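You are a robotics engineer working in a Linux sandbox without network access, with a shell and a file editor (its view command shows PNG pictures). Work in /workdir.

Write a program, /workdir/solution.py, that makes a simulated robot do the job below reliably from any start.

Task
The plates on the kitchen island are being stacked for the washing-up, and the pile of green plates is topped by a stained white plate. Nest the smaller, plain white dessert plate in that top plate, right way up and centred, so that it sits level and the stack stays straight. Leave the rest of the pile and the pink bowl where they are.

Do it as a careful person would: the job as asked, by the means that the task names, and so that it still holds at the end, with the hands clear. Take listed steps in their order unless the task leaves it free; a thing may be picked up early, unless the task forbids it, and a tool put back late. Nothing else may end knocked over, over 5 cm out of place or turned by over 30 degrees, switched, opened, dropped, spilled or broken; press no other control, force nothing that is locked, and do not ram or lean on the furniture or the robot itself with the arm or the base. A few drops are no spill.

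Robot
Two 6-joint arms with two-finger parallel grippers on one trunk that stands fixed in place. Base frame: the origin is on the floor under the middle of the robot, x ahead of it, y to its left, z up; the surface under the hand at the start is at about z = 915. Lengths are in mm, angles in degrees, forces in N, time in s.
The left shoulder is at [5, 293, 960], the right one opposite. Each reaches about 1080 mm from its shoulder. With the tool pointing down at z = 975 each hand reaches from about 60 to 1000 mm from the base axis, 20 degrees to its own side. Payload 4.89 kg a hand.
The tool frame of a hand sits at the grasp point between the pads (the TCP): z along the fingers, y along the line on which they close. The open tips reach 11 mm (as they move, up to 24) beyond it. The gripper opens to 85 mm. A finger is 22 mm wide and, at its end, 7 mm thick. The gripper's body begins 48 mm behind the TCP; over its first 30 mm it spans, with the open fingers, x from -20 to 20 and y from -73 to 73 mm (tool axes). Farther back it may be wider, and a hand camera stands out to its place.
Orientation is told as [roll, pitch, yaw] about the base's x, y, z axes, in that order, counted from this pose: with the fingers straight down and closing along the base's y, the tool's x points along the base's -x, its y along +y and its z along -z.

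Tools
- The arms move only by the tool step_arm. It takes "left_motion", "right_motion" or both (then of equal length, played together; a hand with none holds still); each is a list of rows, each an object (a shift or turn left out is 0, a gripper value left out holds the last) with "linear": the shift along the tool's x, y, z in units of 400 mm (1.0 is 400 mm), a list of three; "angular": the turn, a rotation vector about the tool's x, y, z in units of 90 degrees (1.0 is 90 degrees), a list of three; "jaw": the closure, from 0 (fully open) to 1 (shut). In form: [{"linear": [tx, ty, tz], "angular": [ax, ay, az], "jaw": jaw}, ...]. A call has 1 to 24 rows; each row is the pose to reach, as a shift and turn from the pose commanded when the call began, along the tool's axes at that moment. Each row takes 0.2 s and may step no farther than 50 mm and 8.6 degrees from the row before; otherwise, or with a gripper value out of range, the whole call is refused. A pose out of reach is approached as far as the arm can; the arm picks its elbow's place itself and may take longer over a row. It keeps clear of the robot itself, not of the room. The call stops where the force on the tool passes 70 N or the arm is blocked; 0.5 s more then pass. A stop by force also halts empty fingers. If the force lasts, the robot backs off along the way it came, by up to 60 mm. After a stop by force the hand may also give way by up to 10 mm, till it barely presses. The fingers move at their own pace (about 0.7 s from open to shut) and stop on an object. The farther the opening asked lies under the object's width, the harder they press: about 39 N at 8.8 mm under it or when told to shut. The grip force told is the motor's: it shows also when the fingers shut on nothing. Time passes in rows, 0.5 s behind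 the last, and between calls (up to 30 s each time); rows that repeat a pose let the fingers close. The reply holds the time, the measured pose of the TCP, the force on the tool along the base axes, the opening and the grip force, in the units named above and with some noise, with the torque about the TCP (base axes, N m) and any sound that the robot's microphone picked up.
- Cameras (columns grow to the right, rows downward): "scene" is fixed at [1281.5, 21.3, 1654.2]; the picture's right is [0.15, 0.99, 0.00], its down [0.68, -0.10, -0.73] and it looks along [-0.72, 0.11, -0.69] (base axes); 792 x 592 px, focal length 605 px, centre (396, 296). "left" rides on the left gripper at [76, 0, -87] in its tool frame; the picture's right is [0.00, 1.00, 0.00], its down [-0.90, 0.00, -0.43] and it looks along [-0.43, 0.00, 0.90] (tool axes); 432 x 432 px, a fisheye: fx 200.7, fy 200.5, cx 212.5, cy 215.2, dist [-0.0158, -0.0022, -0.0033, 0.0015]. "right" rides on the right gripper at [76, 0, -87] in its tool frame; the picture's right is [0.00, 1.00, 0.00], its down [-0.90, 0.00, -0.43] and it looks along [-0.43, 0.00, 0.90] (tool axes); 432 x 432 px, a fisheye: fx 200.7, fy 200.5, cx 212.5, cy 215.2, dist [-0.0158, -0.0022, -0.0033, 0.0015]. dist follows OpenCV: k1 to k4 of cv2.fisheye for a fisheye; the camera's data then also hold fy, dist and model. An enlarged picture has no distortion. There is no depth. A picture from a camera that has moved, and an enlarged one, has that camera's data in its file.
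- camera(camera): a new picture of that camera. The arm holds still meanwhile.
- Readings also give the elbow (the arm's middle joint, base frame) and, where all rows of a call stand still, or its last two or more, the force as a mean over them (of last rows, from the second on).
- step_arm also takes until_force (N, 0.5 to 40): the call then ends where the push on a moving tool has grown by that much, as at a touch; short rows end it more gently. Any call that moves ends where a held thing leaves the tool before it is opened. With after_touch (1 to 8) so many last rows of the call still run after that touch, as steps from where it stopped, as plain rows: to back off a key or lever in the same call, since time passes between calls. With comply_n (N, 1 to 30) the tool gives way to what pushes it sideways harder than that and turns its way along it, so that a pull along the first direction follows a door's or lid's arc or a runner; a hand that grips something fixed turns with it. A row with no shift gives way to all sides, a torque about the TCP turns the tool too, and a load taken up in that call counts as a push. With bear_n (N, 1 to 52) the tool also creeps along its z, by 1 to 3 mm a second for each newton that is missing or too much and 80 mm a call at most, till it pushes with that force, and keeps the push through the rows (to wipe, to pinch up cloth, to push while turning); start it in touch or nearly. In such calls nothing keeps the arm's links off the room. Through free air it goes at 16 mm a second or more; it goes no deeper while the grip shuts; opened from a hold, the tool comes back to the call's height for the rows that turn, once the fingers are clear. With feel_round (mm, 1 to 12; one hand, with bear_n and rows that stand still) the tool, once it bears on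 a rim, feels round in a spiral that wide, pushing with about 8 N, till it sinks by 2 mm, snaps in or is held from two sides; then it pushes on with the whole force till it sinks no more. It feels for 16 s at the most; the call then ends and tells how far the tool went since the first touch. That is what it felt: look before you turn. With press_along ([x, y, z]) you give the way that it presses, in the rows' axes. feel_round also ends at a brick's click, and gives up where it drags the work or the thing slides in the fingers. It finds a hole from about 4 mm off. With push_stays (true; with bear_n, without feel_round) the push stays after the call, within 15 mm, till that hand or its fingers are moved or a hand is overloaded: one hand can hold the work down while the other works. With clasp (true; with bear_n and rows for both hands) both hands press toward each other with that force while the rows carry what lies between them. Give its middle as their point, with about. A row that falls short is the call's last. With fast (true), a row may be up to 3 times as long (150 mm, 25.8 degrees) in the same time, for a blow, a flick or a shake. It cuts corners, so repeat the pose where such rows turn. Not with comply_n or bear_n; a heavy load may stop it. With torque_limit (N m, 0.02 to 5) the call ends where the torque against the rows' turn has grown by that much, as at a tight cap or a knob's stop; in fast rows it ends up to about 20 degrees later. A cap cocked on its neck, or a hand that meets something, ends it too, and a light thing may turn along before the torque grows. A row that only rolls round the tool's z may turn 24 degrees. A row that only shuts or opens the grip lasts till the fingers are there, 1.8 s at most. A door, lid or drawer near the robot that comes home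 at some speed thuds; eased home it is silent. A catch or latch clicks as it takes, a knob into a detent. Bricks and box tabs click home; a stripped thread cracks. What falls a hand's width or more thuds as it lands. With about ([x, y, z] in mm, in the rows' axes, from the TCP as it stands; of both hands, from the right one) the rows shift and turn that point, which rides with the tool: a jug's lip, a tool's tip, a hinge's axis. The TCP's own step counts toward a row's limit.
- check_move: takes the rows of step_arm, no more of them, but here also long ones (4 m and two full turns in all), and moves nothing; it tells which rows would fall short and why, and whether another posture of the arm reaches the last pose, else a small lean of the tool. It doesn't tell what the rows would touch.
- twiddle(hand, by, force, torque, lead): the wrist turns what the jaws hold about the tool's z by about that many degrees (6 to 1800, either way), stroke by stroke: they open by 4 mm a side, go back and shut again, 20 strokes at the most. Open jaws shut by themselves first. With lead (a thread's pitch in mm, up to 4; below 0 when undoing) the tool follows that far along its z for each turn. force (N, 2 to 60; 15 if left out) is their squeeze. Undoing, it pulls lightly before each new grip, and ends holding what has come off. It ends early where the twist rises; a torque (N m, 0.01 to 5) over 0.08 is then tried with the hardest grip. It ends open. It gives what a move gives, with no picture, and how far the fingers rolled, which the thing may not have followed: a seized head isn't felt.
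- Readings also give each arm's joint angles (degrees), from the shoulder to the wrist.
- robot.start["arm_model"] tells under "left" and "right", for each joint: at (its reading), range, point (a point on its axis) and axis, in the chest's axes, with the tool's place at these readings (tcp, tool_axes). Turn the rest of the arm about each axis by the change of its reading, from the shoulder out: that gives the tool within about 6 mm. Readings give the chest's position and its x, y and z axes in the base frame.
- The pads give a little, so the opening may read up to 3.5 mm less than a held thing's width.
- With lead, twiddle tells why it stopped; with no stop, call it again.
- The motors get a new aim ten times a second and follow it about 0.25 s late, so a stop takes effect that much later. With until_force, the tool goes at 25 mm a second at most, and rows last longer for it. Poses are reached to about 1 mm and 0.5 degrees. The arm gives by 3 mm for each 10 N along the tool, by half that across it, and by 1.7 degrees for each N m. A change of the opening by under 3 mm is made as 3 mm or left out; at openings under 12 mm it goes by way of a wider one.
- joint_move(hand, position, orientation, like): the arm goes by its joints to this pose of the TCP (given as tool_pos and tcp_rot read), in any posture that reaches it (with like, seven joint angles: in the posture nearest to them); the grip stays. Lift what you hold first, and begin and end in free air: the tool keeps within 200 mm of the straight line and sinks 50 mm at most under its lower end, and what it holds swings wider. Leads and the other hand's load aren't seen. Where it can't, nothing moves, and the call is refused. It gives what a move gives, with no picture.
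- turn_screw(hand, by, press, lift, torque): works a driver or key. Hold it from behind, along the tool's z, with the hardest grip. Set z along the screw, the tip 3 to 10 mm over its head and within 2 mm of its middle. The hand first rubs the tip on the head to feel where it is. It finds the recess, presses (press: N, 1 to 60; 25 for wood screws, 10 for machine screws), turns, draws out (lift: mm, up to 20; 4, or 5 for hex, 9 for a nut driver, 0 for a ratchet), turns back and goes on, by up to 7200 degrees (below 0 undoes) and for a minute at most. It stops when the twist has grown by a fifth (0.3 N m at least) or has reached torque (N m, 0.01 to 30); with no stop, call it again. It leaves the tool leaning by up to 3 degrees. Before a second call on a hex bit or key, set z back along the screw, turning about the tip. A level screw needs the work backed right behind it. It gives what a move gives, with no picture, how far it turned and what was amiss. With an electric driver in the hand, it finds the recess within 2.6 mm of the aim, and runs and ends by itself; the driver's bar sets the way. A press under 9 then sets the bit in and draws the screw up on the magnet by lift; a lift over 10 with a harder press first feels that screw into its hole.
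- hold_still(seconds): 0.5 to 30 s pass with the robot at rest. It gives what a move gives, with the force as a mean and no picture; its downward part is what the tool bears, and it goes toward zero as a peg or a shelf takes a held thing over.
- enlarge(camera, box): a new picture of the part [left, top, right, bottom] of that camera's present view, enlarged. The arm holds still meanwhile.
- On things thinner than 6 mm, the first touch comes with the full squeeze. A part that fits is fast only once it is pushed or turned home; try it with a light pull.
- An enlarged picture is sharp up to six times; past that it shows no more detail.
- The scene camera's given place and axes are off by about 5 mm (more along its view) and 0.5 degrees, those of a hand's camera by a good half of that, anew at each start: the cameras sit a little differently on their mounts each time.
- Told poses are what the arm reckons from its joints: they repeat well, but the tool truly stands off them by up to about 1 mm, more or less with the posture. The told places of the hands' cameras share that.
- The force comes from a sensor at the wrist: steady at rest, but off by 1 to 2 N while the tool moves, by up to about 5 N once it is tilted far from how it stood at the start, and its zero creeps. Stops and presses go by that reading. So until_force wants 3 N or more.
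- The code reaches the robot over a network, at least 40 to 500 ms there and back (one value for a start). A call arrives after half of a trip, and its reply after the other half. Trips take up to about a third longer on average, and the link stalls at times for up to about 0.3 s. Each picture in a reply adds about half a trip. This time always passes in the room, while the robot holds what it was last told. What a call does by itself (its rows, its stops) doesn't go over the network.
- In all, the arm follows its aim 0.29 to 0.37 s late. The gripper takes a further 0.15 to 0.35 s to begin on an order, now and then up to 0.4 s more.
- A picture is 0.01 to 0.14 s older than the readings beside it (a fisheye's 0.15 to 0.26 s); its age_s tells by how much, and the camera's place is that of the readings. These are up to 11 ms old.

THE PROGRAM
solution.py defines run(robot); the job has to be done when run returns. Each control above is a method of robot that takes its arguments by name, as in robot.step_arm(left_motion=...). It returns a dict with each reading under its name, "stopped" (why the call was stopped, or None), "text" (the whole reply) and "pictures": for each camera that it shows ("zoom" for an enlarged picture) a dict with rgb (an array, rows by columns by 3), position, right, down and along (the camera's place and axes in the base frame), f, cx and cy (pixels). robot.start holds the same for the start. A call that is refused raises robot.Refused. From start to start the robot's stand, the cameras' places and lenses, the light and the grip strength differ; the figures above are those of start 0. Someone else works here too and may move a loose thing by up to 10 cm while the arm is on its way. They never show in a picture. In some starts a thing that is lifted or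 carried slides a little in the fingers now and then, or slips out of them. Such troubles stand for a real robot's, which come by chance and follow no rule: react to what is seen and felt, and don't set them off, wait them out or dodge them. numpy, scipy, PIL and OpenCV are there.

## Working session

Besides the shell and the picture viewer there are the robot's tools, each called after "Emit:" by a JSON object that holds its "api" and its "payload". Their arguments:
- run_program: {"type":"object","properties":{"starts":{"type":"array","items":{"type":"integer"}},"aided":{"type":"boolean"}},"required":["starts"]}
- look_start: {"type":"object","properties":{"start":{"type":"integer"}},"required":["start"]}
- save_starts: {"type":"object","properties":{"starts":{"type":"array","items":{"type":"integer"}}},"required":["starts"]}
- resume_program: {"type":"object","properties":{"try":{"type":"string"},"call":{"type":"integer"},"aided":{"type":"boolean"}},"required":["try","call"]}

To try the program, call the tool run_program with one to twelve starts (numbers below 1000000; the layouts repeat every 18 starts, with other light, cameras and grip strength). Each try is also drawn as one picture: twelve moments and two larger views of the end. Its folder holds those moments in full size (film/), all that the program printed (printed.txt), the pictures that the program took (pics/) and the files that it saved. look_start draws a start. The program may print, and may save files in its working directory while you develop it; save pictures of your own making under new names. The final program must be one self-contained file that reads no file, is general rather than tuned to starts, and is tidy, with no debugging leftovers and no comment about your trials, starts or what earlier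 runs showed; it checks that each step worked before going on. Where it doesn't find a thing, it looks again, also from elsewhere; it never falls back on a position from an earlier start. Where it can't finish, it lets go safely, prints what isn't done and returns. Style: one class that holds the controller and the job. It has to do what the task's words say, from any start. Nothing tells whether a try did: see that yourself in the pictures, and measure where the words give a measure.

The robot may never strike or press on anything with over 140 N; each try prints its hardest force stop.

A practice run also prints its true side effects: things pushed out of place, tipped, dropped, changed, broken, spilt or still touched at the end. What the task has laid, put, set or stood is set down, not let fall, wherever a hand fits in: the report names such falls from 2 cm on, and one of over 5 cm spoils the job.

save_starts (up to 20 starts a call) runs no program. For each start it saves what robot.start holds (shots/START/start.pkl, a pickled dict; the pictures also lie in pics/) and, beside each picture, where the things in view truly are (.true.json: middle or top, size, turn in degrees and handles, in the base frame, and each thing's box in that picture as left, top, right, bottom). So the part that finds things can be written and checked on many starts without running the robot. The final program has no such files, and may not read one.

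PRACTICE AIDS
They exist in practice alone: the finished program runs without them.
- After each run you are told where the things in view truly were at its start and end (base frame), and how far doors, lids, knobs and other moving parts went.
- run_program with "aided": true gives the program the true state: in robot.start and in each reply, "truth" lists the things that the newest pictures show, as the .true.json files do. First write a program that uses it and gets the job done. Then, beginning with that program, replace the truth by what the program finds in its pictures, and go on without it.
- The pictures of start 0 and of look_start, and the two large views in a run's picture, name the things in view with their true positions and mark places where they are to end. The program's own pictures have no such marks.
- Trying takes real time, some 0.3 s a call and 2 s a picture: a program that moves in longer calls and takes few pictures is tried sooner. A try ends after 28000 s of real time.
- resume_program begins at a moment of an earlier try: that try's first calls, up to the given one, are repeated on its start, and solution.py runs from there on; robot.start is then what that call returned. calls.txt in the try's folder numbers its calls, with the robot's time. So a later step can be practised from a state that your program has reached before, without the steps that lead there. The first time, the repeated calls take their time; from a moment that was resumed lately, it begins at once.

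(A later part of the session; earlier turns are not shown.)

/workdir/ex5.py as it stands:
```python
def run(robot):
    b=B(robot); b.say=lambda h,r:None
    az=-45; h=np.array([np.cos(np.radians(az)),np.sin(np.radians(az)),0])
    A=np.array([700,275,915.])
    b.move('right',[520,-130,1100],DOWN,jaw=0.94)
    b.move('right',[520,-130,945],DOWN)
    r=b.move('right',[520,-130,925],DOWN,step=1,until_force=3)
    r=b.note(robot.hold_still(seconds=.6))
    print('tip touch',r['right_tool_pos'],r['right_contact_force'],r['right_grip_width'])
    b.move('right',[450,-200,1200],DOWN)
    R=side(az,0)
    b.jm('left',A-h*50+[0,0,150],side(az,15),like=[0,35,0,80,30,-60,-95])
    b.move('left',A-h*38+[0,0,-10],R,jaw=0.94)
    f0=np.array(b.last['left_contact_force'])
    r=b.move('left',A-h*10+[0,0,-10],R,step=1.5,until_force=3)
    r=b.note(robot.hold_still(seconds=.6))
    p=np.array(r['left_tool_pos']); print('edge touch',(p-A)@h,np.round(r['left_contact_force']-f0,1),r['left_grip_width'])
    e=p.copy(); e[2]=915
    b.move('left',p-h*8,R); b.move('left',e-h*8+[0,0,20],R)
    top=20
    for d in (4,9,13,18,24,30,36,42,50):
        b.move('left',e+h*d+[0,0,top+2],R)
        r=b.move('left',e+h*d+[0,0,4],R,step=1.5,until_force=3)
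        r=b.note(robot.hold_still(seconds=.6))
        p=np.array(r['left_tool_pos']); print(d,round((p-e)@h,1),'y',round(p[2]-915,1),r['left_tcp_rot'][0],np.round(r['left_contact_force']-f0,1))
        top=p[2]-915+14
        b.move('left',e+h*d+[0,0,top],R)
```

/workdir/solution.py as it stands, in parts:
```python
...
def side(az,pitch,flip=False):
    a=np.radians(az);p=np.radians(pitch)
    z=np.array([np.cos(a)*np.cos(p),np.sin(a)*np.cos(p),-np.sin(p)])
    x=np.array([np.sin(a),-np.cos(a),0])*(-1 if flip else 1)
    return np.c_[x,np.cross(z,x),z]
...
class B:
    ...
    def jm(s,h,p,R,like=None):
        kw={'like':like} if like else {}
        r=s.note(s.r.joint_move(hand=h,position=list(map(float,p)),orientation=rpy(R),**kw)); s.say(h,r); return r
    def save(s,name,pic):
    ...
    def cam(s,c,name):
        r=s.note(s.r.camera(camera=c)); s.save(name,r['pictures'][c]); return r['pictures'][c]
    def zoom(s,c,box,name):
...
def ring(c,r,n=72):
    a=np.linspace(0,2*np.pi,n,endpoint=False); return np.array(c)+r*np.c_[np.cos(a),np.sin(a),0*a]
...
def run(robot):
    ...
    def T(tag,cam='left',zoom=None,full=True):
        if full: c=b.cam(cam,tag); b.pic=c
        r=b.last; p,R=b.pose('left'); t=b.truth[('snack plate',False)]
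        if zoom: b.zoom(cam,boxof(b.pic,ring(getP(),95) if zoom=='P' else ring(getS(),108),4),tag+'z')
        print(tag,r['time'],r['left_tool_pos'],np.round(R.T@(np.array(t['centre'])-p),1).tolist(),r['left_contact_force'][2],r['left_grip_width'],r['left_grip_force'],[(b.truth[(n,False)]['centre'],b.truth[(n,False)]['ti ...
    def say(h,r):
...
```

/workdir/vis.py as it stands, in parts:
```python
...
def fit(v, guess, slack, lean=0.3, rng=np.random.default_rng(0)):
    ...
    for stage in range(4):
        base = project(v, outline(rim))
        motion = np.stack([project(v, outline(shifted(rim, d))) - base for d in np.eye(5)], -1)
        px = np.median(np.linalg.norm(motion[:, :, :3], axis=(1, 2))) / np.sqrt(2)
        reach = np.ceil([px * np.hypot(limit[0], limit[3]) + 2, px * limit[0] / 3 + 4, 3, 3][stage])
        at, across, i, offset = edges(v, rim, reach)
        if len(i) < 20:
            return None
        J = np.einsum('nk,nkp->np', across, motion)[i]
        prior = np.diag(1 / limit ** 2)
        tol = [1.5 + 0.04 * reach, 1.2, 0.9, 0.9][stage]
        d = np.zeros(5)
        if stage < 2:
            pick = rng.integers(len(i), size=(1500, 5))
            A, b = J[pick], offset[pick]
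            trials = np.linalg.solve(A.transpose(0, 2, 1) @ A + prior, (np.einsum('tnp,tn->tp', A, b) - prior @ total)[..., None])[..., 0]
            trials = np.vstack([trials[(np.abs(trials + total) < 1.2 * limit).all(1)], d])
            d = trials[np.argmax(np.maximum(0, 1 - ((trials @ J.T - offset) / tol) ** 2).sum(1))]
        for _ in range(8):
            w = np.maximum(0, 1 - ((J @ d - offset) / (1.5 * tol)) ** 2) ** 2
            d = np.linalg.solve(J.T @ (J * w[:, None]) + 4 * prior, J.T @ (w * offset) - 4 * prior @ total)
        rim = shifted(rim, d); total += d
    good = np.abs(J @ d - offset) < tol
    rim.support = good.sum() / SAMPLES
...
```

View /workdir/m0.png

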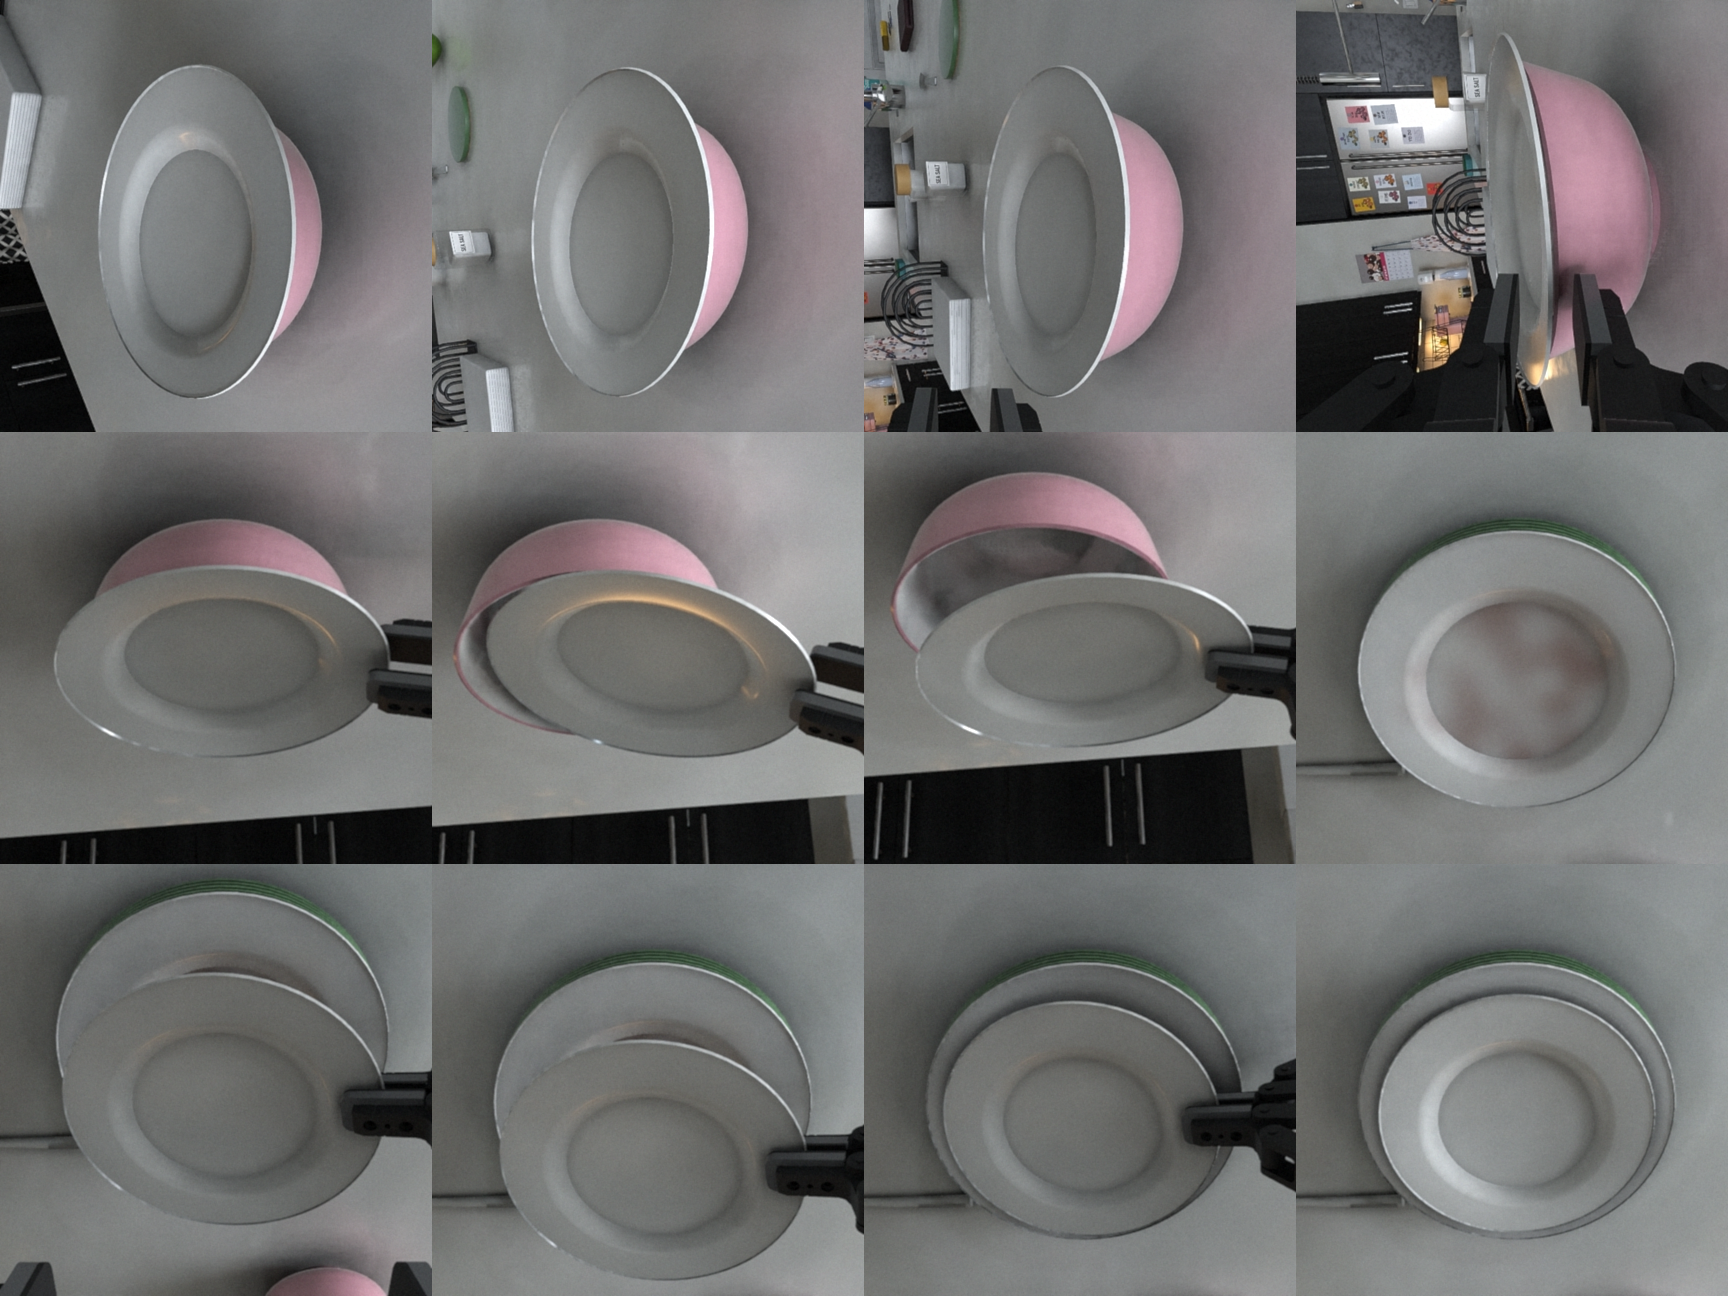

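```bash
cd /workdir && cat > core.py <<'EOF'
"""Nest the dessert plate in the stained top plate of the pile.

The left hand takes the plate from the side, one finger over its rim and one
under it, while the right hand's camera watches. Plates are found and followed
as circles in space, fitted to their rims in the pictures. Units: mm, degrees, N.
"""
from itertools import product
from types import SimpleNamespace

import cv2
import numpy as np
from scipy import fft, ndimage
from scipy.optimize import least_squares
from scipy.spatial.transform import Rotation

UP = np.array([0.0, 0.0, 1.0])
COUNTER_Z = 915.0

# The crockery. A plate's radius is that of the upper edge of its rim.
PLATE = SimpleNamespace(name="dessert plate", radius=84.0, heights=(10, 100), stained=False)
PILE = SimpleNamespace(name="pile", radius=97.0, heights=(15, 75), stained=True)
EDGE_RADIUS, EDGE_DROP = 85.0, 1.0  # the middle of the dessert plate's outer edge
RIM_SLOPE, RIM_THICKNESS, PLATE_DEPTH = 15.0, 4.8, 17.0
SEAT_HEIGHT = 5.0                   # of a nested plate's rim over the pile's rim
BOWL_RADIUS = 75.0
STAIN_REDNESS = 0.03
RIM_SAMPLES = 144

# The robot.
TOOL_DOWN = np.diag([-1.0, 1.0, -1.0])
FINGERTIP = 23.5                    # beyond the TCP, with the jaws nearly shut
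HAND_PROFILE = ((0, 8, 9, 36, 42, 50, 88, 200), (8.7, 8.7, 15.5, 15.5, 23, 35, 62, 62))
JAW_TRAVEL, AJAR, RELEASE = 85.0, 18.7, 14.0
SIDE_POSTURE = [0, 35, 0, 80, 10, -80, -95]
RIGHT_ARM_ROOT = np.array([60.0, -420.0, 0.0])

# The moves.
AZIMUTH = -45.0                     # the way the left hand points
FULL_DEPTH, FIRM_DEPTH, LEAST_DEPTH = 22.0, 15.0, 12.0  # of the fingers on the rim
CARRY_Z, CLEAR_Z, WATCH_Z = COUNTER_Z + 103, COUNTER_Z + 150, COUNTER_Z + 290
LANDING_TILT = 6.5                  # leaves room for the lower finger
CENTRED, LEVEL = 3.5, 2.0
ATTEMPTS = 6
# Azimuth, pitch, roll, distance from the plate's middle, height over the counter.
CALIBRATION_VIEWS = ((-40, 24, -90, 195, 180), (-5, 28, 0, 135, 180),
                     (-62, 22, 0, 135, 170), (-45, 15, 0, 120, 142))


def unit(vector):
    return vector / np.linalg.norm(vector, axis=-1, keepdims=True)


def flat(vector):
    return vector * [1.0, 1.0, 0.0]


def heading(azimuth):
    return np.array([np.cos(np.radians(azimuth)), np.sin(np.radians(azimuth)), 0.0])


def turn(axis, degrees):
    return Rotation.from_rotvec(np.multiply(axis, np.radians(degrees))).as_matrix()


def side_axes(azimuth, pitch, normal=UP):
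    """Tool axes for a side grip that dips by pitch under the plane with this normal."""
    x = unit(np.cross(heading(azimuth), normal))
    z = turn(x, -pitch) @ np.cross(normal, x)
    return np.column_stack([x, np.cross(z, x), z])


def circle(centre, radius, normal=UP):
    return SimpleNamespace(centre=np.array(centre, float), radius=radius, normal=unit(np.array(normal, float)))


def adjusted(rim, change):
    """The rim shifted by change[:3] and tipped by change[3:5], in mm at its edge."""
    return circle(rim.centre + change[:3], rim.radius, rim.normal + np.r_[change[3:5], 0] / rim.radius)


def outline(rim, count=RIM_SAMPLES, scale=1.0):
    angle = np.linspace(0, 2 * np.pi, count, endpoint=False)[:, None]
    first = unit(np.cross([0.0, 1.0, 0.0], rim.normal))
    return rim.centre + scale * rim.radius * (np.cos(angle) * first + np.sin(angle) * np.cross(rim.normal, first))


def tilt(rim):
    return np.degrees(np.arccos(min(1.0, rim.normal[2])))


def near_edge(rim, azimuth):
    """The point of the dessert plate's edge that a hand pointing along azimuth meets."""
    return rim.centre - EDGE_RADIUS * side_axes(azimuth, 0, rim.normal)[:, 2] - EDGE_DROP * rim.normal


class PlateNester:
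    """Controls the arms and cameras and does the job. A step that fails raises RuntimeError."""

    def __init__(self, robot):
        self.robot = robot
        self.reading = robot.start
        self.random = np.random.default_rng(0)
        self.mounts = {camera: np.zeros(6) for camera in ("scene", "left", "right")}
        self.lenses = {hand: self.lens(hand) for hand in ("left", "right")}
        self.plate = self.pile = self.bowl = None
        self.grip = None   # how the left hand last reached for the plate
        self.held = None   # the held plate's rim, in the left tool's frame

    # ---------------------------------------------------------------- the job

    def run(self):
        for _ in range(ATTEMPTS):
            try:
                self.pile = self.locate(PILE, self.pile)
                self.plate = self.locate(PLATE, self.plate)
                if np.linalg.norm(flat(self.plate.centre - self.pile.centre)) > 0.7 * PILE.radius:
                    self.calibrate()
                    self.pick_up()
                    self.set_in_pile()
                self.centre_in_pile()
                return
            except (RuntimeError, self.robot.Refused) as trouble:
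                print(f"Setback: {trouble}.")
                self.let_go()
        print("Not done: the dessert plate is not known to sit centred and level in the top plate.")

    def calibrate(self):
        """Find the plate from several sides, and with it how the hands' cameras sit on their mounts."""
        sightings = []
        for azimuth, pitch, roll, distance, height in CALIBRATION_VIEWS:
            axes = side_axes(azimuth, pitch) @ turn(UP, roll)
            position = flat(self.plate.centre - distance * heading(azimuth)) + (COUNTER_Z + height) * UP
            position -= 35 * flat(axes[:, 0]) * (roll == 0)
            if self.pose("left")[1][2, 2] < -0.9:
                self.swing("left", position, axes, SIDE_POSTURE)
            self.move("left", position, axes, opening=AJAR, hold=2, exact=False)
            rim = self.best_fit(self.close_up("left", self.plate, 22), [self.plate], 18, 1.5)
            if rim:
                sightings.append(rim)
        if len(sightings) < 3:
            raise RuntimeError("the left camera does not see the plate well enough")
        watched = self.confirm_unmoved()
        self.mounts["left"], self.plate = self.reconcile(sightings, watched.normal)
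        self.mounts["right"][:3] += (self.plate.centre - watched.centre) @ watched.view.axes
        if tilt(self.plate) < 3 and self.plate.centre[2] > COUNTER_Z + 55:
            self.bowl = circle(self.plate.centre - 7.5 * UP, BOWL_RADIUS)

    def pick_up(self):
        """Get a deep hold of the rim and lift the plate level."""
        self.grip = grip = self.plan_grip([AZIMUTH + side for side in (0, 15, -15, 30, -30, 45)])
        before = grip.position - (grip.depth + 15) * grip.axes[:, 2]
        self.move("left", flat(before) + CLEAR_Z * UP, grip.axes, opening=AJAR)
        self.move("left", before, grip.axes, step=20)
        self.confirm_unmoved()
        self.pinch()
        if grip.depth < FIRM_DEPTH:
            self.draw_out()
            self.grip = grip = self.plan_grip([grip.azimuth])
            if grip.depth < FIRM_DEPTH:
                raise RuntimeError("the rim is not free enough for a firm hold")
            self.pinch()
        self.carry(flat(grip.edge) + CARRY_Z * UP, side_axes(grip.azimuth, RIM_SLOPE), step=4, degrees=2)
        if self.check_hold(self.close_up("right", self.held_rim(), 35)) < LEAST_DEPTH:
            raise RuntimeError("the plate has slid too far out of the fingers")

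    def plan_grip(self, azimuths):
        """The deepest, flattest hold that keeps the hand off the counter, the bowl and the pile."""
        best = None
        depths = (FULL_DEPTH, 19, 16, 10, 8)
        for azimuth, pitch, depth, rise in product(azimuths, range(15, 41, 5), depths, (2.0, 4.5)):
            cost = -depth + 0.15 * abs(azimuth - AZIMUTH) + 0.15 * pitch + 0.2 * rise
            if (best and cost >= best.cost) or (depth < FIRM_DEPTH and pitch > RIM_SLOPE):
                continue
            axes = side_axes(azimuth, pitch, self.plate.normal)
            edge = near_edge(self.plate, azimuth)
            position = edge + axes @ [0, -rise, depth - FINGERTIP]
            if -0.8 < axes[2, 2] < -0.1 and self.hand_is_clear(position, axes):
                best = SimpleNamespace(azimuth=azimuth, depth=depth, edge=edge, position=position,
                                       axes=axes, normal=self.plate.normal, cost=cost)
        if best is None:
            raise RuntimeError("there is no room for a finger under the plate's rim")
        return best

    def hand_is_clear(self, position, axes):
        behind = np.r_[0:50:2, 50:200:10]
        shut = np.interp(behind, *HAND_PROFILE)
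        underside = np.r_[np.c_[shut + (AJAR - RIM_THICKNESS) / 2, FINGERTIP - behind],
                          [[RIM_THICKNESS / 2, FINGERTIP]]]
        points = position + np.vstack([np.insert(underside, 0, x, 1) for x in (-11, 0, 11)]) @ axes.T
        floor = np.full(len(points), COUNTER_Z)
        for rim, slope in ((self.pile, 0.2), (self.bowl, 0.0)):
            if rim:
                inward = rim.radius + 0.5 - np.linalg.norm(flat(points - rim.centre), axis=1)
                floor = np.maximum(floor, np.where(inward > 0, rim.centre[2] - slope * inward, 0))
        return (points[:, 2] - floor).min() > 1.5

    def pinch(self):
        """Slide the fingers over the rim and shut them."""
        self.move("left", self.grip.position, self.grip.axes, step=5, until_force=12)
        self.confirm_unmoved()
        self.set_jaws("left", 0)
        self.note_hold(self.plate)
        self.require_hold()

    def draw_out(self):
        """Pull the plate part way over the bowl's brim and rest it there, to free more of its rim."""
        if not self.bowl or np.linalg.norm(flat(self.plate.centre - self.bowl.centre)) > 30:
            raise RuntimeError("the rim is not free enough for a firm hold")
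        azimuth, depth = self.grip.azimuth, self.grip.depth
        for out, up, pitch in ((5, 28.5, 22), (26, 32, 27), (26, 30.5, 27)):
            axes = side_axes(azimuth, pitch)
            edge = self.bowl.centre - (EDGE_RADIUS + out) * heading(azimuth) + up * UP
            self.move("left", edge + (depth - FINGERTIP) * axes[:, 2], axes, step=4)
            self.require_hold()
        self.set_jaws("left", AJAR)
        self.held = None
        normal = -side_axes(azimuth, pitch - RIM_SLOPE)[:, 1]
        expected = circle(edge + EDGE_RADIUS * side_axes(azimuth, 0, normal)[:, 2], PLATE.radius, normal)
        self.plate = self.follow(expected, 12, 6)

    def set_in_pile(self):
        """Bring the plate over the pile, lower it by sight and slide the finger out."""
        lifted = near_edge(self.held_rim(), self.grip.azimuth), self.pose("left")[1]
        for _ in range(3):
            self.pile = self.locate(PILE, self.pile)
            edge, axes = self.landing()
            self.carry(flat(edge) + (CARRY_Z + 6) * UP, axes, step=20)
            if self.check_over_pile():
                break
            self.carry(*lifted, step=20)
        else:
            raise RuntimeError("the pile is not where it was seen")
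        for height in (12, 0):
            edge, axes = self.landing()
            self.carry(edge + height * UP, axes, step=5, degrees=2, touch=10)
            if not self.check_over_pile():
                raise RuntimeError("the pile is not where it was seen")
        miss = near_edge(self.held_rim(), AZIMUTH) - self.landing()[0]
        if np.linalg.norm(miss) > 8:
            raise RuntimeError("the plate did not come down into the top plate")
        self.release()
        self.plate = circle(self.pile.centre + SEAT_HEIGHT * UP, PLATE.radius)

    def landing(self):
        """Where the held edge and the tool are when the plate's far side has just landed in the pile."""
        ahead = heading(AZIMUTH)
        lean = np.radians(LANDING_TILT)
        edge = self.pile.centre + (2 - EDGE_RADIUS * np.cos(lean)) * ahead
        edge += (SEAT_HEIGHT - EDGE_DROP + 1.6 * EDGE_RADIUS * np.sin(lean)) * UP
        grip_pitch = np.degrees(np.arctan2(-self.held.normal[2], -self.held.normal[1]))
        return edge, side_axes(AZIMUTH, np.clip(grip_pitch + LANDING_TILT, 12, 25))

    def check_over_pile(self):
        """Measure the held plate and the pile in one picture; tell whether the pile is still there."""
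        rim = self.held_rim()
        between = circle((rim.centre + self.pile.centre) / 2, PILE.radius)
        view = self.close_up("right", between, 15 + np.linalg.norm(rim.centre - between.centre))
        self.check_hold(view)
        pile = self.best_fit(view, [self.pile], 5, 0.5, support=0.25)
        return pile is not None and np.linalg.norm(flat(pile.centre - self.pile.centre)) < 3

    def centre_in_pile(self):
        """Check the nest, and slide the plate to the middle with a fingertip while it is off."""
        for tries_left in range(4, -1, -1):
            self.watch(self.pile.centre)
            view = self.close_up("right", self.pile, 20 + np.linalg.norm(self.plate.centre - self.pile.centre))
            plate = self.best_fit(view, [self.plate], 10, 5)
            pile = self.best_fit(view, [self.pile], 6, 1, support=0.3)
            if not plate or not pile:
                raise RuntimeError("the plate is not seen in the pile")
            self.plate, self.pile = plate, pile
            offset = plate.centre - pile.centre - SEAT_HEIGHT * UP
            distance = np.linalg.norm(flat(offset))
            if distance < CENTRED and tilt(plate) < LEVEL and abs(offset[2]) < 4:
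                print(f"Done: the plate is nested {distance:.1f} mm off centre, tilted {tilt(plate):.1f} degrees.")
                return
            if tries_left:
                self.drag(-flat(offset))
        raise RuntimeError(f"the plate stays {distance:.1f} mm off centre, tilted {tilt(plate):.1f} degrees")

    def drag(self, shift):
        """Slide the plate by pressing the right hand's fingertips on its floor."""
        z = -UP
        y = unit(flat(self.pose("right")[1][:, 1]))
        axes = np.column_stack([np.cross(y, z), y, z])
        touch = self.plate.centre - PLATE_DEPTH * self.plate.normal + FINGERTIP * UP
        self.move("right", flat(touch) + CLEAR_Z * UP, axes, opening=0)
        self.move("right", touch + 12 * UP, axes)
        self.move("right", touch - 8 * UP, axes, step=2, exact=False, until_force=4)
        self.move("right", self.pose("right")[0] + shift, axes, step=2.5, hold=2, exact=False, bear_n=10)
        self.move("right", flat(self.pose("right")[0]) + CLEAR_Z * UP, axes, exact=False)
        self.set_jaws("right", JAW_TRAVEL)
        self.plate = circle(self.plate.centre + shift, PLATE.radius, self.plate.normal)

    def let_go(self):
        """Lay a plate that is still held back where it came from, and take the hand away."""
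        try:
            if self.is_holding() and self.grip.depth >= FIRM_DEPTH:
                axes = side_axes(self.grip.azimuth, RIM_SLOPE)
                edge = near_edge(self.held_rim(), self.grip.azimuth)
                self.carry(flat(edge) + max(CARRY_Z, edge[2]) * UP, axes, step=8)
                self.carry(flat(self.grip.edge) + CARRY_Z * UP, axes, step=20)
                self.carry(self.grip.edge + 2 * UP, self.grip.axes, step=4, degrees=2, touch=10)
        except (RuntimeError, self.robot.Refused) as trouble:
            print(f"Setback while laying the plate down: {trouble}.")
        if self.pose("left")[0][2] < CLEAR_Z - 15:
            self.release()

    def release(self):
        """Open a little, draw the lower finger out from under the rim and rise clear."""
        position, axes = self.pose("left")
        back = -unit(flat(axes[:, 2]))
        if self.reading["left_grip_width"] < RELEASE:
            self.move("left", position + 3 * UP, axes, opening=RELEASE, hold=4, exact=False)
        self.held = None
        self.move("left", position + 6 * UP + 35 * back, axes, step=2.5, exact=False)
        self.move("left", flat(position + 80 * back) + CLEAR_Z * UP, axes, exact=False)

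    # ------------------------------------------------------ holding the plate

    def is_holding(self):
        return self.held is not None and 2.5 < self.reading["left_grip_width"] < 13

    def require_hold(self):
        if not self.is_holding():
            raise RuntimeError("the plate is not in the fingers")

    def note_hold(self, rim):
        position, axes = self.pose("left")
        self.held = circle((rim.centre - position) @ axes, rim.radius, rim.normal @ axes)

    def held_rim(self):
        position, axes = self.pose("left")
        return circle(position + axes @ self.held.centre, PLATE.radius, axes @ self.held.normal)

    def check_hold(self, view):
        """Measure the plate, which may have slid or sagged in the fingers; give the depth of the hold."""
        position, axes = self.pose("left")
        expected = self.held_rim()
        tip = position + FINGERTIP * axes[:, 2]
        sags = [turn(axes[:, 0], -sag) for sag in (0, 7, 14, 21, -7, -14)]
        guesses = [circle(tip + sag @ (expected.centre - tip), PLATE.radius, sag @ expected.normal) for sag in sags]
        rim = self.best_fit(view, guesses, 12, 5)
        if rim is None:
            raise RuntimeError("the held plate is not to be seen")
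        self.plate = rim
        self.note_hold(rim)
        return EDGE_RADIUS - np.linalg.norm(np.cross(tip - rim.centre, rim.normal))

    def carry(self, edge, axes, step, degrees=5, touch=None):
        """Turn the tool to these axes and bring the held plate's near edge to this point."""
        rim = circle(axes @ self.held.centre, PLATE.radius, axes @ self.held.normal)
        azimuth = np.degrees(np.arctan2(axes[1, 2], axes[0, 2]))
        options = {"until_force": touch, "exact": False} if touch else {}
        try:
            self.move("left", edge - near_edge(rim, azimuth), axes, step=step, degrees=degrees, hold=2, **options)
        finally:
            self.plate = self.held_rim()
            self.require_hold()

    # ----------------------------------------------------------------- moving

    def pose(self, hand):
        turned = Rotation.from_euler("xyz", self.reading[f"{hand}_tcp_rot"], degrees=True)
        return np.array(self.reading[f"{hand}_tool_pos"], float), turned.as_matrix() @ TOOL_DOWN

    def move(self, hand, position, axes, opening=None, step=35, degrees=7, hold=0, exact=True, **options):
        """Go straight to a pose in rows of this size; with exact, not arriving is a failure."""
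        while True:
            start, start_axes = self.pose(hand)
            shift = (position - start) @ start_axes
            rotation = Rotation.from_matrix(start_axes.T @ axes).as_rotvec(degrees=True)
            count = int(max(np.linalg.norm(shift) / step, np.linalg.norm(rotation) / degrees)) + 1
            jaw = {} if opening is None else {"jaw": 1 - opening / JAW_TRAVEL}
            rows = [{"linear": (shift * k / count / 400).tolist(), "angular": (rotation * k / count / 90).tolist(), **jaw}
                    for k in range(1, min(count, 24 - hold) + 1)]
            last_call = len(rows) == count
            self.reading = self.robot.step_arm(**{f"{hand}_motion": rows + rows[-1:] * hold * last_call}, **options)
            reached, reached_axes = self.pose(hand)
            stuck = np.linalg.norm(reached - start) < step and np.allclose(reached_axes, start_axes, atol=0.02)
            if last_call or stuck or self.reading["stopped"]:
                break
        if exact and (np.linalg.norm(reached - position) > 4 or not np.allclose(reached_axes, axes, atol=0.06)):
            raise RuntimeError(f"the {hand} hand did not arrive ({self.reading['stopped'] or 'out of reach'})")

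    def swing(self, hand, position, axes, posture):
        orientation = Rotation.from_matrix(axes @ TOOL_DOWN).as_euler("xyz", degrees=True)
        self.reading = self.robot.joint_move(hand=hand, position=position.tolist(),
                                             orientation=orientation.tolist(), like=posture)

    def set_jaws(self, hand, opening):
        self.reading = self.robot.step_arm(**{f"{hand}_motion": [{"jaw": 1 - opening / JAW_TRAVEL}] * 3})

    def watch(self, place):
        """Put the right hand's camera where it sees this place, clear of its own fingers."""
        reach = flat(place - RIGHT_ARM_ROOT)
        ahead, standoff = unit(reach), max(170, np.linalg.norm(reach) - 680)
        lean = np.arctan2(standoff, WATCH_Z - place[2]) - np.radians(13)
        y, z = np.cross(UP, ahead), np.sin(lean) * ahead - np.cos(lean) * UP
        axes = np.column_stack([np.cross(y, z), y, z])
        position = flat(place - standoff * ahead) + WATCH_Z * UP - axes @ self.lenses["right"].position
        if np.linalg.norm(position - self.pose("right")[0]) > 20:
            self.move("right", position, axes, hold=2, exact=False)

    # ---------------------------------------------------------------- looking

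    def locate(self, kind, last):
        """Find a plate with the right hand's camera, which stays on it."""
        for lead in self.leads(kind, last):
            self.watch(lead.centre)
            rim = self.best_fit(self.close_up("right", lead, 25), [lead], 20, 2, support=0.6)
            if rim is None:
                rim = self.find(self.close_up("right", lead, 130), kind)
                if rim:
                    self.watch(rim.centre)
                    rim = self.best_fit(self.close_up("right", rim, 20), [rim], 12, 4)
            if rim:
                return rim
        raise RuntimeError(f"the {kind.name} is not to be found")

    def leads(self, kind, last):
        """Places worth a close look: the last sighting, the scene camera's, then all over the counter."""
        if last:
            yield last
        seen = self.find(self.view(self.robot.camera(camera="scene")["pictures"]["scene"], "scene"), kind)
        if seen:
            yield seen
        for x, y in ((700, -150), (700, 100), (950, 150), (950, -150)):
            yield circle([x, y, COUNTER_Z + np.mean(kind.heights)], kind.radius)

    def follow(self, expected, slack, lean):
        rim = self.best_fit(self.close_up("right", expected, slack + 8), [expected], slack, lean)
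        if rim is None:
            raise RuntimeError("the plate is not where it was expected")
        return rim

    def confirm_unmoved(self):
        rim = self.follow(self.plate, 12, 3)
        if np.linalg.norm(rim.centre - self.plate.centre) > 2.5:
            self.plate = rim
            raise RuntimeError("the plate has moved")
        return rim

    def view(self, picture, camera):
        return SimpleNamespace(
            rgb=picture["rgb"], grey=picture["rgb"].astype(np.float32).mean(2), mount=self.mounts[camera].copy(),
            position=np.array(picture["position"], float),
            axes=np.column_stack([picture["right"], picture["down"], picture["along"]]),
            focal=np.array([picture["f"], picture.get("fy", picture["f"])]),
            middle=np.array([picture["cx"], picture["cy"]]),
            fisheye=picture["dist"] if picture.get("model") == "fisheye" else None)

    def lens(self, hand):
        """A hand's camera in its tool frame."""
        view = self.view(self.robot.start["pictures"][hand], hand)
        position, axes = self.pose(hand)
        view.position, view.axes = (view.position - position) @ axes, axes.T @ view.axes
        return view

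    def close_up(self, hand, rim, margin):
        """An enlarged picture of a rim and this much around it."""
        position, axes = self.pose(hand)
        lens = self.lenses[hand]
        around = outline(rim, scale=1 + margin / rim.radius)
        pixels = self.project(lens, (np.vstack([around + 10 * UP, around - 10 * UP]) - position) @ axes)
        size = np.array(lens.grey.shape[::-1])
        first = np.clip(pixels.min(0), 0, size - 40)
        last = np.clip(pixels.max(0), first + 40, size)
        reply = self.robot.enlarge(camera=hand, box=[int(value) for value in (*first, *last)])
        return self.view(reply["pictures"]["zoom"], hand)

    # --------------------------------------------------- rims in the pictures

    @staticmethod
    def project(view, points, mount=None):
        """Pixels of points; mount is the camera's shift and turn from its told pose."""
        mount = view.mount if mount is None else mount
        local = ((points - view.position) @ view.axes - mount[:3]) @ turn(mount[3:], 1)
        if view.fisheye is None:
            scale = 1 / np.maximum(local[..., 2], 1e-3)
        else:
            aside = np.maximum(np.hypot(local[..., 0], local[..., 1]), 1e-9)
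            angle = np.arctan2(aside, local[..., 2])
            scale = angle * np.polyval([*view.fisheye[::-1], 1], np.minimum(angle, 1.2) ** 2) / aside
        return view.middle + view.focal * local[..., :2] * scale[..., None]

    @staticmethod
    def in_picture(view, pixels, margin=2):
        return ((pixels > margin) & (pixels < np.array(view.grey.shape[::-1]) - 1 - margin)).all(-1)

    @staticmethod
    def sample(image, pixels):
        pixels = (np.clip(pixels, -1e4, 1e4) - 0.5).astype(np.float32)
        return cv2.remap(image, pixels[..., 0], pixels[..., 1], cv2.INTER_LINEAR, borderMode=cv2.BORDER_REPLICATE)

    def find(self, view, kind):
        """Search a whole picture for a plate of this kind, first lying level, then leaning."""
        low, high = COUNTER_Z + np.array(kind.heights)
        seeds = self.round_things(view, kind.radius, low, high)
        leaning = [UP + 0.25 * heading(azimuth) for azimuth in range(0, 360, 60)]
        for normals, lean in (([UP], 0.5), ([UP, *leaning], 8)):
            fits = [self.fit(view, circle(seed, kind.radius, normal), 15, lean) for seed in seeds for normal in normals]
            fits = [rim for rim in fits
                    if rim and rim.support > max(0.4, 0.65 * rim.seen) and low < rim.centre[2] < high
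                    and (self.redness(view, rim) > STAIN_REDNESS) == kind.stained]
            if fits:
                return max(fits, key=lambda rim: rim.support)
        return None

    def round_things(self, view, radius, low, high, cell=2.0):
        """Middles of level circles of this radius between two heights, by a Hough vote on edge directions."""
        level, eye = (low + high) / 2, view.position
        xs, ys = np.arange(300, 1300, cell), np.arange(-550, 650, cell)
        grid = np.stack([*np.meshgrid(xs, ys), np.full((len(ys), len(xs)), level)], -1)
        pixels = self.project(view, grid)
        valid = self.in_picture(view, pixels, 4)
        if not valid.any():
            return []
        from_above = self.sample(ndimage.gaussian_filter(view.grey, 0.5), pixels)
        dx, dy = (ndimage.gaussian_filter(from_above, 0.7, order=order) for order in ((0, 1), (1, 0)))
        field = ndimage.gaussian_filter((dx + 1j * dy) ** 2, 0.8)
        field = valid * field / (np.abs(field) + max(1.0, 4 * np.median(np.abs(field[valid]))))
        spectrum = fft.fft2(field.astype(np.complex64))
        offset = cell * (fft.fftfreq(len(xs), 1 / len(xs)) + 1j * fft.fftfreq(len(ys), 1 / len(ys))[:, None])
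        distance, radial = np.abs(offset), np.exp(-2j * np.angle(offset)).astype(np.complex64)
        smallest, largest = radius * (eye[2] - level) / (eye[2] - np.array([low, high]))
        radii = np.arange(smallest, largest + cell, cell)
        rings = (np.maximum(0, 1 - np.abs(distance - r) / (1.2 * cell)).astype(np.float32) for r in radii)
        votes = np.array([fft.ifft2(spectrum * fft.fft2(ring * radial / ring.sum())).real for ring in rings])
        best, middles = votes.max(0), []
        while len(middles) < 6 and best.max() > 0.12:
            row, column = np.unravel_index(best.argmax(), best.shape)
            middles.append(eye + (grid[row, column] - eye) * radius / radii[votes[:, row, column].argmax()])
            best[max(0, row - 6):row + 7, max(0, column - 6):column + 7] = 0
        return middles

    def redness(self, view, rim):
        """How much redder a plate's floor is than its flange."""
        smooth = ndimage.gaussian_filter(view.rgb.astype(np.float32), (1, 1, 0)) + 1

        def band(scales, drop):
            lowered = circle(rim.centre - drop * rim.normal, rim.radius, rim.normal)
            rgb = self.sample(smooth, np.stack([self.project(view, outline(lowered, 72, s)) for s in scales]))
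            return (rgb[..., 0] - rgb[..., 1]) / rgb.mean(-1)

        return np.percentile(band(np.linspace(0.05, 0.42, 8), 16), 80) - np.median(band((0.8, 0.86, 0.92), 3))

    def best_fit(self, view, guesses, slack, lean, support=0.45):
        fits = [self.fit(view, guess, slack, lean) for guess in guesses]
        return max((rim for rim in fits if rim and rim.support >= support), key=lambda rim: rim.support, default=None)

    def fit(self, view, guess, slack, lean):
        """Fit a rim within slack (mm) and lean (degrees) of a guess; its support is the share seen as an edge."""
        limits = np.array([slack] * 3 + [np.radians(lean) * guess.radius] * 2)
        prior = np.diag(1 / limits ** 2)
        rim, total = guess, np.zeros(5)
        for stage in range(4):
            pixels = self.project(view, outline(rim))
            motion = np.stack([self.project(view, outline(adjusted(rim, d))) - pixels for d in np.eye(5)], -1)
            per_mm = np.median(np.linalg.norm(motion[..., :3], axis=(1, 2))) / np.sqrt(2)
            reach = min(80, np.ceil((per_mm * np.hypot(slack, limits[3]) + 2, per_mm * slack / 3 + 4, 3, 3)[stage]))
            tolerance = (1.5 + 0.04 * reach, 1.2, 0.9, 0.9)[stage]
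            index, across, offset = self.edges(view, rim, reach)
            if len(index) < 20:
                return None
            slopes = np.einsum("nk,nkp->np", across, motion[index])
            change = np.zeros(5)
            if stage < 2:
                picks = self.random.integers(len(index), size=(2000, 5))
                normal = slopes[picks].transpose(0, 2, 1) @ slopes[picks] + prior
                pull = np.einsum("tnp,tn->tp", slopes[picks], offset[picks]) - prior @ total
                trials = np.linalg.solve(normal, pull[..., None])[..., 0]
                trials = np.vstack([trials[(np.abs(trials + total) < 1.2 * limits).all(1)], change])
                change = trials[np.maximum(0, 1 - ((trials @ slopes.T - offset) / tolerance) ** 2).sum(1).argmax()]
            for _ in range(8):
                weight = np.maximum(0, 1 - ((slopes @ change - offset) / (1.5 * tolerance)) ** 2) ** 2
                change = np.linalg.solve(slopes.T @ (slopes * weight[:, None]) + 4 * prior,
                                         slopes.T @ (weight * offset) - 4 * prior @ total)
            rim, total = adjusted(rim, change), total + change
        good = np.abs(slopes @ change - offset) < tolerance
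        rim.support, rim.seen = good.sum() / RIM_SAMPLES, self.in_picture(view, pixels).mean()
        rim.view, rim.index, rim.across = view, index[good], across[good]
        rim.pixels = pixels[rim.index] + offset[good, None] * rim.across
        return rim

    def edges(self, view, rim, reach):
        """Edges across the outline with an even surface on their inner side: sample, direction, offset."""
        pixels = self.project(view, outline(rim, RIM_SAMPLES * 5))
        across = unit(np.roll(pixels, -1, 0) - np.roll(pixels, 1, 0))[:, ::-1] * [1, -1]
        across *= np.sign(np.sum((pixels - pixels.mean(0)) * across))
        steps = np.arange(-reach - 8, reach + 5, 0.5)
        rays = pixels[:, None] + steps[:, None] * across[:, None]
        strip = ndimage.uniform_filter1d(self.sample(view.grey, rays), 5, axis=0, mode="wrap")[::5]
        slope = 2 * np.abs(ndimage.gaussian_filter1d(strip, 1.4, axis=1, order=1))
        noise = max(0.7, 4 * np.median(slope[:, :16]))
        peak = (slope > noise) & (slope >= np.roll(slope, 1, 1)) & (slope > np.roll(slope, -1, 1))
        inner = np.max([np.roll(peak * slope, k, 1) for k in range(1, 13)], axis=0)
        outer = np.max([np.roll(peak * slope, -k, 1) for k in range(1, 8)], axis=0)
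        peak &= (inner < 0.35 * slope) & (slope >= 0.35 * outer) & (np.abs(steps) <= reach)
        index, step = np.nonzero(peak & self.in_picture(view, rays[::5]))
        before, top, after = (slope[index, step + k] for k in (-1, 0, 1))
        return index, across[::5][index], steps[step] + 0.25 * (before - after) / (before - 2 * top + after)

    def reconcile(self, sightings, normal):
        """The camera mount and the one rim that explain all sightings of a plate."""
        start = circle(sightings[-1].centre, PLATE.radius, normal)

        def misfit(values):
            points = outline(adjusted(start, values[6:11]), scale=1 + values[11] / PLATE.radius)
            errors = [np.sum((self.project(rim.view, points[rim.index], values[:6]) - rim.pixels) * rim.across, 1)
                      for rim in sightings]
            return np.r_[np.concatenate(errors) / 1.5, values[:3] / 3, values[3:6] / 0.35, values[9:11], values[11] / 0.3]

        solution = least_squares(misfit, np.zeros(12))
        if 1.5 * np.sqrt(np.mean(solution.fun[:-9] ** 2)) > 1.0:
            raise RuntimeError("the views of the plate do not agree")
        return solution.x[:6], adjusted(start, solution.x[6:11])


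def run(robot):
    PlateNester(robot).run()
EOF
cat > dev.py <<'EOF'


import pickle, functools
np.set_printoptions(precision=1, suppress=True, linewidth=200)
class Dev(PlateNester):
    def __init__(s, robot):
        s.log = open('log.txt', 'w'); s.truth = {}; s.n = 0
        outer = s
        class R:
            start = robot.start; Refused = robot.Refused
            def __getattr__(_, name):
                def call(**k):
                    r = getattr(robot, name)(**k)
                    outer.note(r)
                    if name in ('step_arm', 'joint_move'):
                        h = 'left' if ('left_motion' in k or k.get('hand') == 'left') else 'right'
                        outer.p(f" {name[:4]} t{r['time']} {h[0]} {r[h+'_tool_pos']} {r[h+'_tcp_rot']} F{r[h+'_contact_force']} w{r[h+'_grip_width']} {r['stopped'] or ''}")
                    elif name in ('enlarge', 'camera'):
                        outer.n += 1
                        pickle.dump(dict(pic=list(r['pictures'].values())[0], truth=dict(outer.truth), mounts={a: b.copy() for a, b in outer.mounts.items()}, cam=k['camera']), open(f'p{outer.n:02d}.pkl', 'wb'))
                    return r
                return call
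        s.note(robot.start)
        super().__init__(R())
    def p(s, *a): print(*a, file=s.log, flush=True)
    def note(s, r):
        t = r.get('truth')
        if t:
            for x in (t['things'] if isinstance(t, dict) else t): s.truth[(x['name'], 'top' in x)] = x
    def tr(s, rim):
        k = ('snack plate', False) if rim.radius < 90 else ('lunch plate', True)
        if k not in s.truth: return ''
        t = s.truth[k]
        c = np.array(t['centre']) + rim.normal * 10 if rim.radius < 90 else np.array(t['top']) + [0, 0, 16]
        return f"err{rim.centre - c} ttilt{t.get('tilt')}"
    def best_fit(s, view, guesses, slack, lean, support=0.45):
        r = super().best_fit(view, guesses, slack, lean, 0.0)
        s.p(f'FIT p{s.n:02d} r{guesses[0].radius}', 'none' if r is None else f'{r.centre} d{r.centre-guesses[0].centre} tilt{tilt(r):.1f} sup{r.support:.2f} {s.tr(r)}')
        return r if r and r.support >= support else None
    def find(s, view, kind):
        r = super().find(view, kind)
        s.p(f'FIND p{s.n:02d}', kind.name, 'none' if r is None else f'{r.centre} tilt{tilt(r):.1f} sup{r.support:.2f} {s.tr(r)}')
        return r
    def reconcile(s, a, b):
        m, r = super().reconcile(a, b); s.p('RECON', m, r.centre, f'tilt{tilt(r):.1f}', s.tr(r)); return m, r
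    def plan_grip(s, a):
        g = super().plan_grip(a); s.p('GRIP', g.azimuth, g.depth, f'pitch{np.degrees(np.arcsin(-g.axes[2,2])):.1f} cost{g.cost:.1f}'); return g
    def check_hold(s, v):
        d = super().check_hold(v); s.p(f'HOLD depth {d:.1f} pitch {np.degrees(np.arctan2(-s.held.normal[2], -s.held.normal[1])):.1f}', s.held.centre); return d
def run(robot):
    Dev(robot).run()
EOF
cat core.py dev.py > solution.py && python3 -c "
import core,numpy as np
print(core.side_axes(-45,20)); import lib; print(lib.side(-45,20)); print(core.side_axes(-45,0)@core.turn(core.UP,-90))"
```

```text
[[-0.70710678 -0.24184476  0.66446302]
 [-0.70710678  0.24184476 -0.66446302]
 [ 0.         -0.93969262 -0.34202014]]
[[-0.70710678 -0.24184476  0.66446302]
 [-0.70710678  0.24184476 -0.66446302]
 [ 0.         -0.93969262 -0.34202014]]
[[-1.57009246e-16 -7.07106781e-01  7.07106781e-01]
 [-1.57009246e-16 -7.07106781e-01 -7.07106781e-01]
 [ 1.00000000e+00 -2.22044605e-16  0.00000000e+00]]
```

Emit:
{"api": "run_program", "payload": {"starts": [0,1], "aided": true}}

```text
start 0: the program ran to its end; ended at 68 s after 44 calls; force stops 0; side effects: none; picture: runs/011_start0/film.png
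truly, at the start (base frame, mm): snack plate middle [969.0, 163.0, 976.0], turned -135.0 degrees; lunch plate top [757.0, -78.0, 940.0], turned -135.0 degrees; lunch plate middle [757.0, -78.0, 945.0], turned -135.0 degrees; side plate middle [757.0, -78.0, 940.0], turned -135.0 degrees; side plate middle [757.0, -78.0, 935.0], turned -135.0 degrees; side plate middle [757.0, -78.0, 930.0], turned -135.0 degrees; side plate middle [757.0, -78.0, 925.0], turned -135.0 degrees
truly, at the end (base frame, mm): snack plate middle [755.0, -75.0, 950.0], turned -135.0 degrees; lunch plate top [756.0, -78.0, 940.0], turned -135.0 degrees; lunch plate middle [756.0, -78.0, 945.0], turned -135.0 degrees; side plate middle [757.0, -78.0, 940.0], turned -135.0 degrees; side plate middle [757.0, -78.0, 935.0], turned -135.0 degrees; side plate middle [757.0, -78.0, 930.0], turned -135.0 degrees; side plate middle [757.0, -78.0, 925.0], turned -135.0 degrees; pen middle [912.0, -177.0, 919.0], turned -60.0 degrees; cereal bowl middle [969.0, 163.0, 946.0], turned -135.0 degrees
Done: the plate is nested 3.1 mm off centre, tilted 0.5 degrees.

start 1: the program ran to its end; ended at 122 s after 78 calls; force stops 0; side effects: none; picture: runs/011_start1/film.png
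truly, at the start (base frame, mm): snack plate middle [898.0, 163.0, 976.0], turned -135.0 degrees; lunch plate top [686.0, -78.0, 940.0], turned -135.0 degrees; lunch plate middle [686.0, -78.0, 945.0], turned -135.0 degrees; side plate middle [686.0, -78.0, 940.0], turned -135.0 degrees; side plate middle [686.0, -78.0, 935.0], turned -135.0 degrees; side plate middle [686.0, -78.0, 930.0], turned -135.0 degrees; side plate middle [686.0, -78.0, 925.0], turned -135.0 degrees; pen middle [841.0, -177.0, 919.0], turned -60.0 degrees
truly, at the end (base frame, mm): snack plate middle [686.0, -77.0, 950.0], turned -136.0 degrees; lunch plate top [686.0, -78.0, 940.0], turned -135.0 degrees; lunch plate middle [686.0, -78.0, 945.0], turned -135.0 degrees; side plate middle [686.0, -78.0, 940.0], turned -135.0 degrees; side plate middle [686.0, -78.0, 935.0], turned -135.0 degrees; side plate middle [686.0, -78.0, 930.0], turned -135.0 degrees; side plate middle [686.0, -78.0, 925.0], turned -135.0 degrees; pen middle [841.0, -177.0, 919.0], turned -60.0 degrees; cereal bowl middle [898.0, 162.0, 946.0], turned -135.0 degrees
Setback: the pile is not where it was seen.
Done: the plate is nested 0.7 mm off centre, tilted 1.1 degrees.
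```

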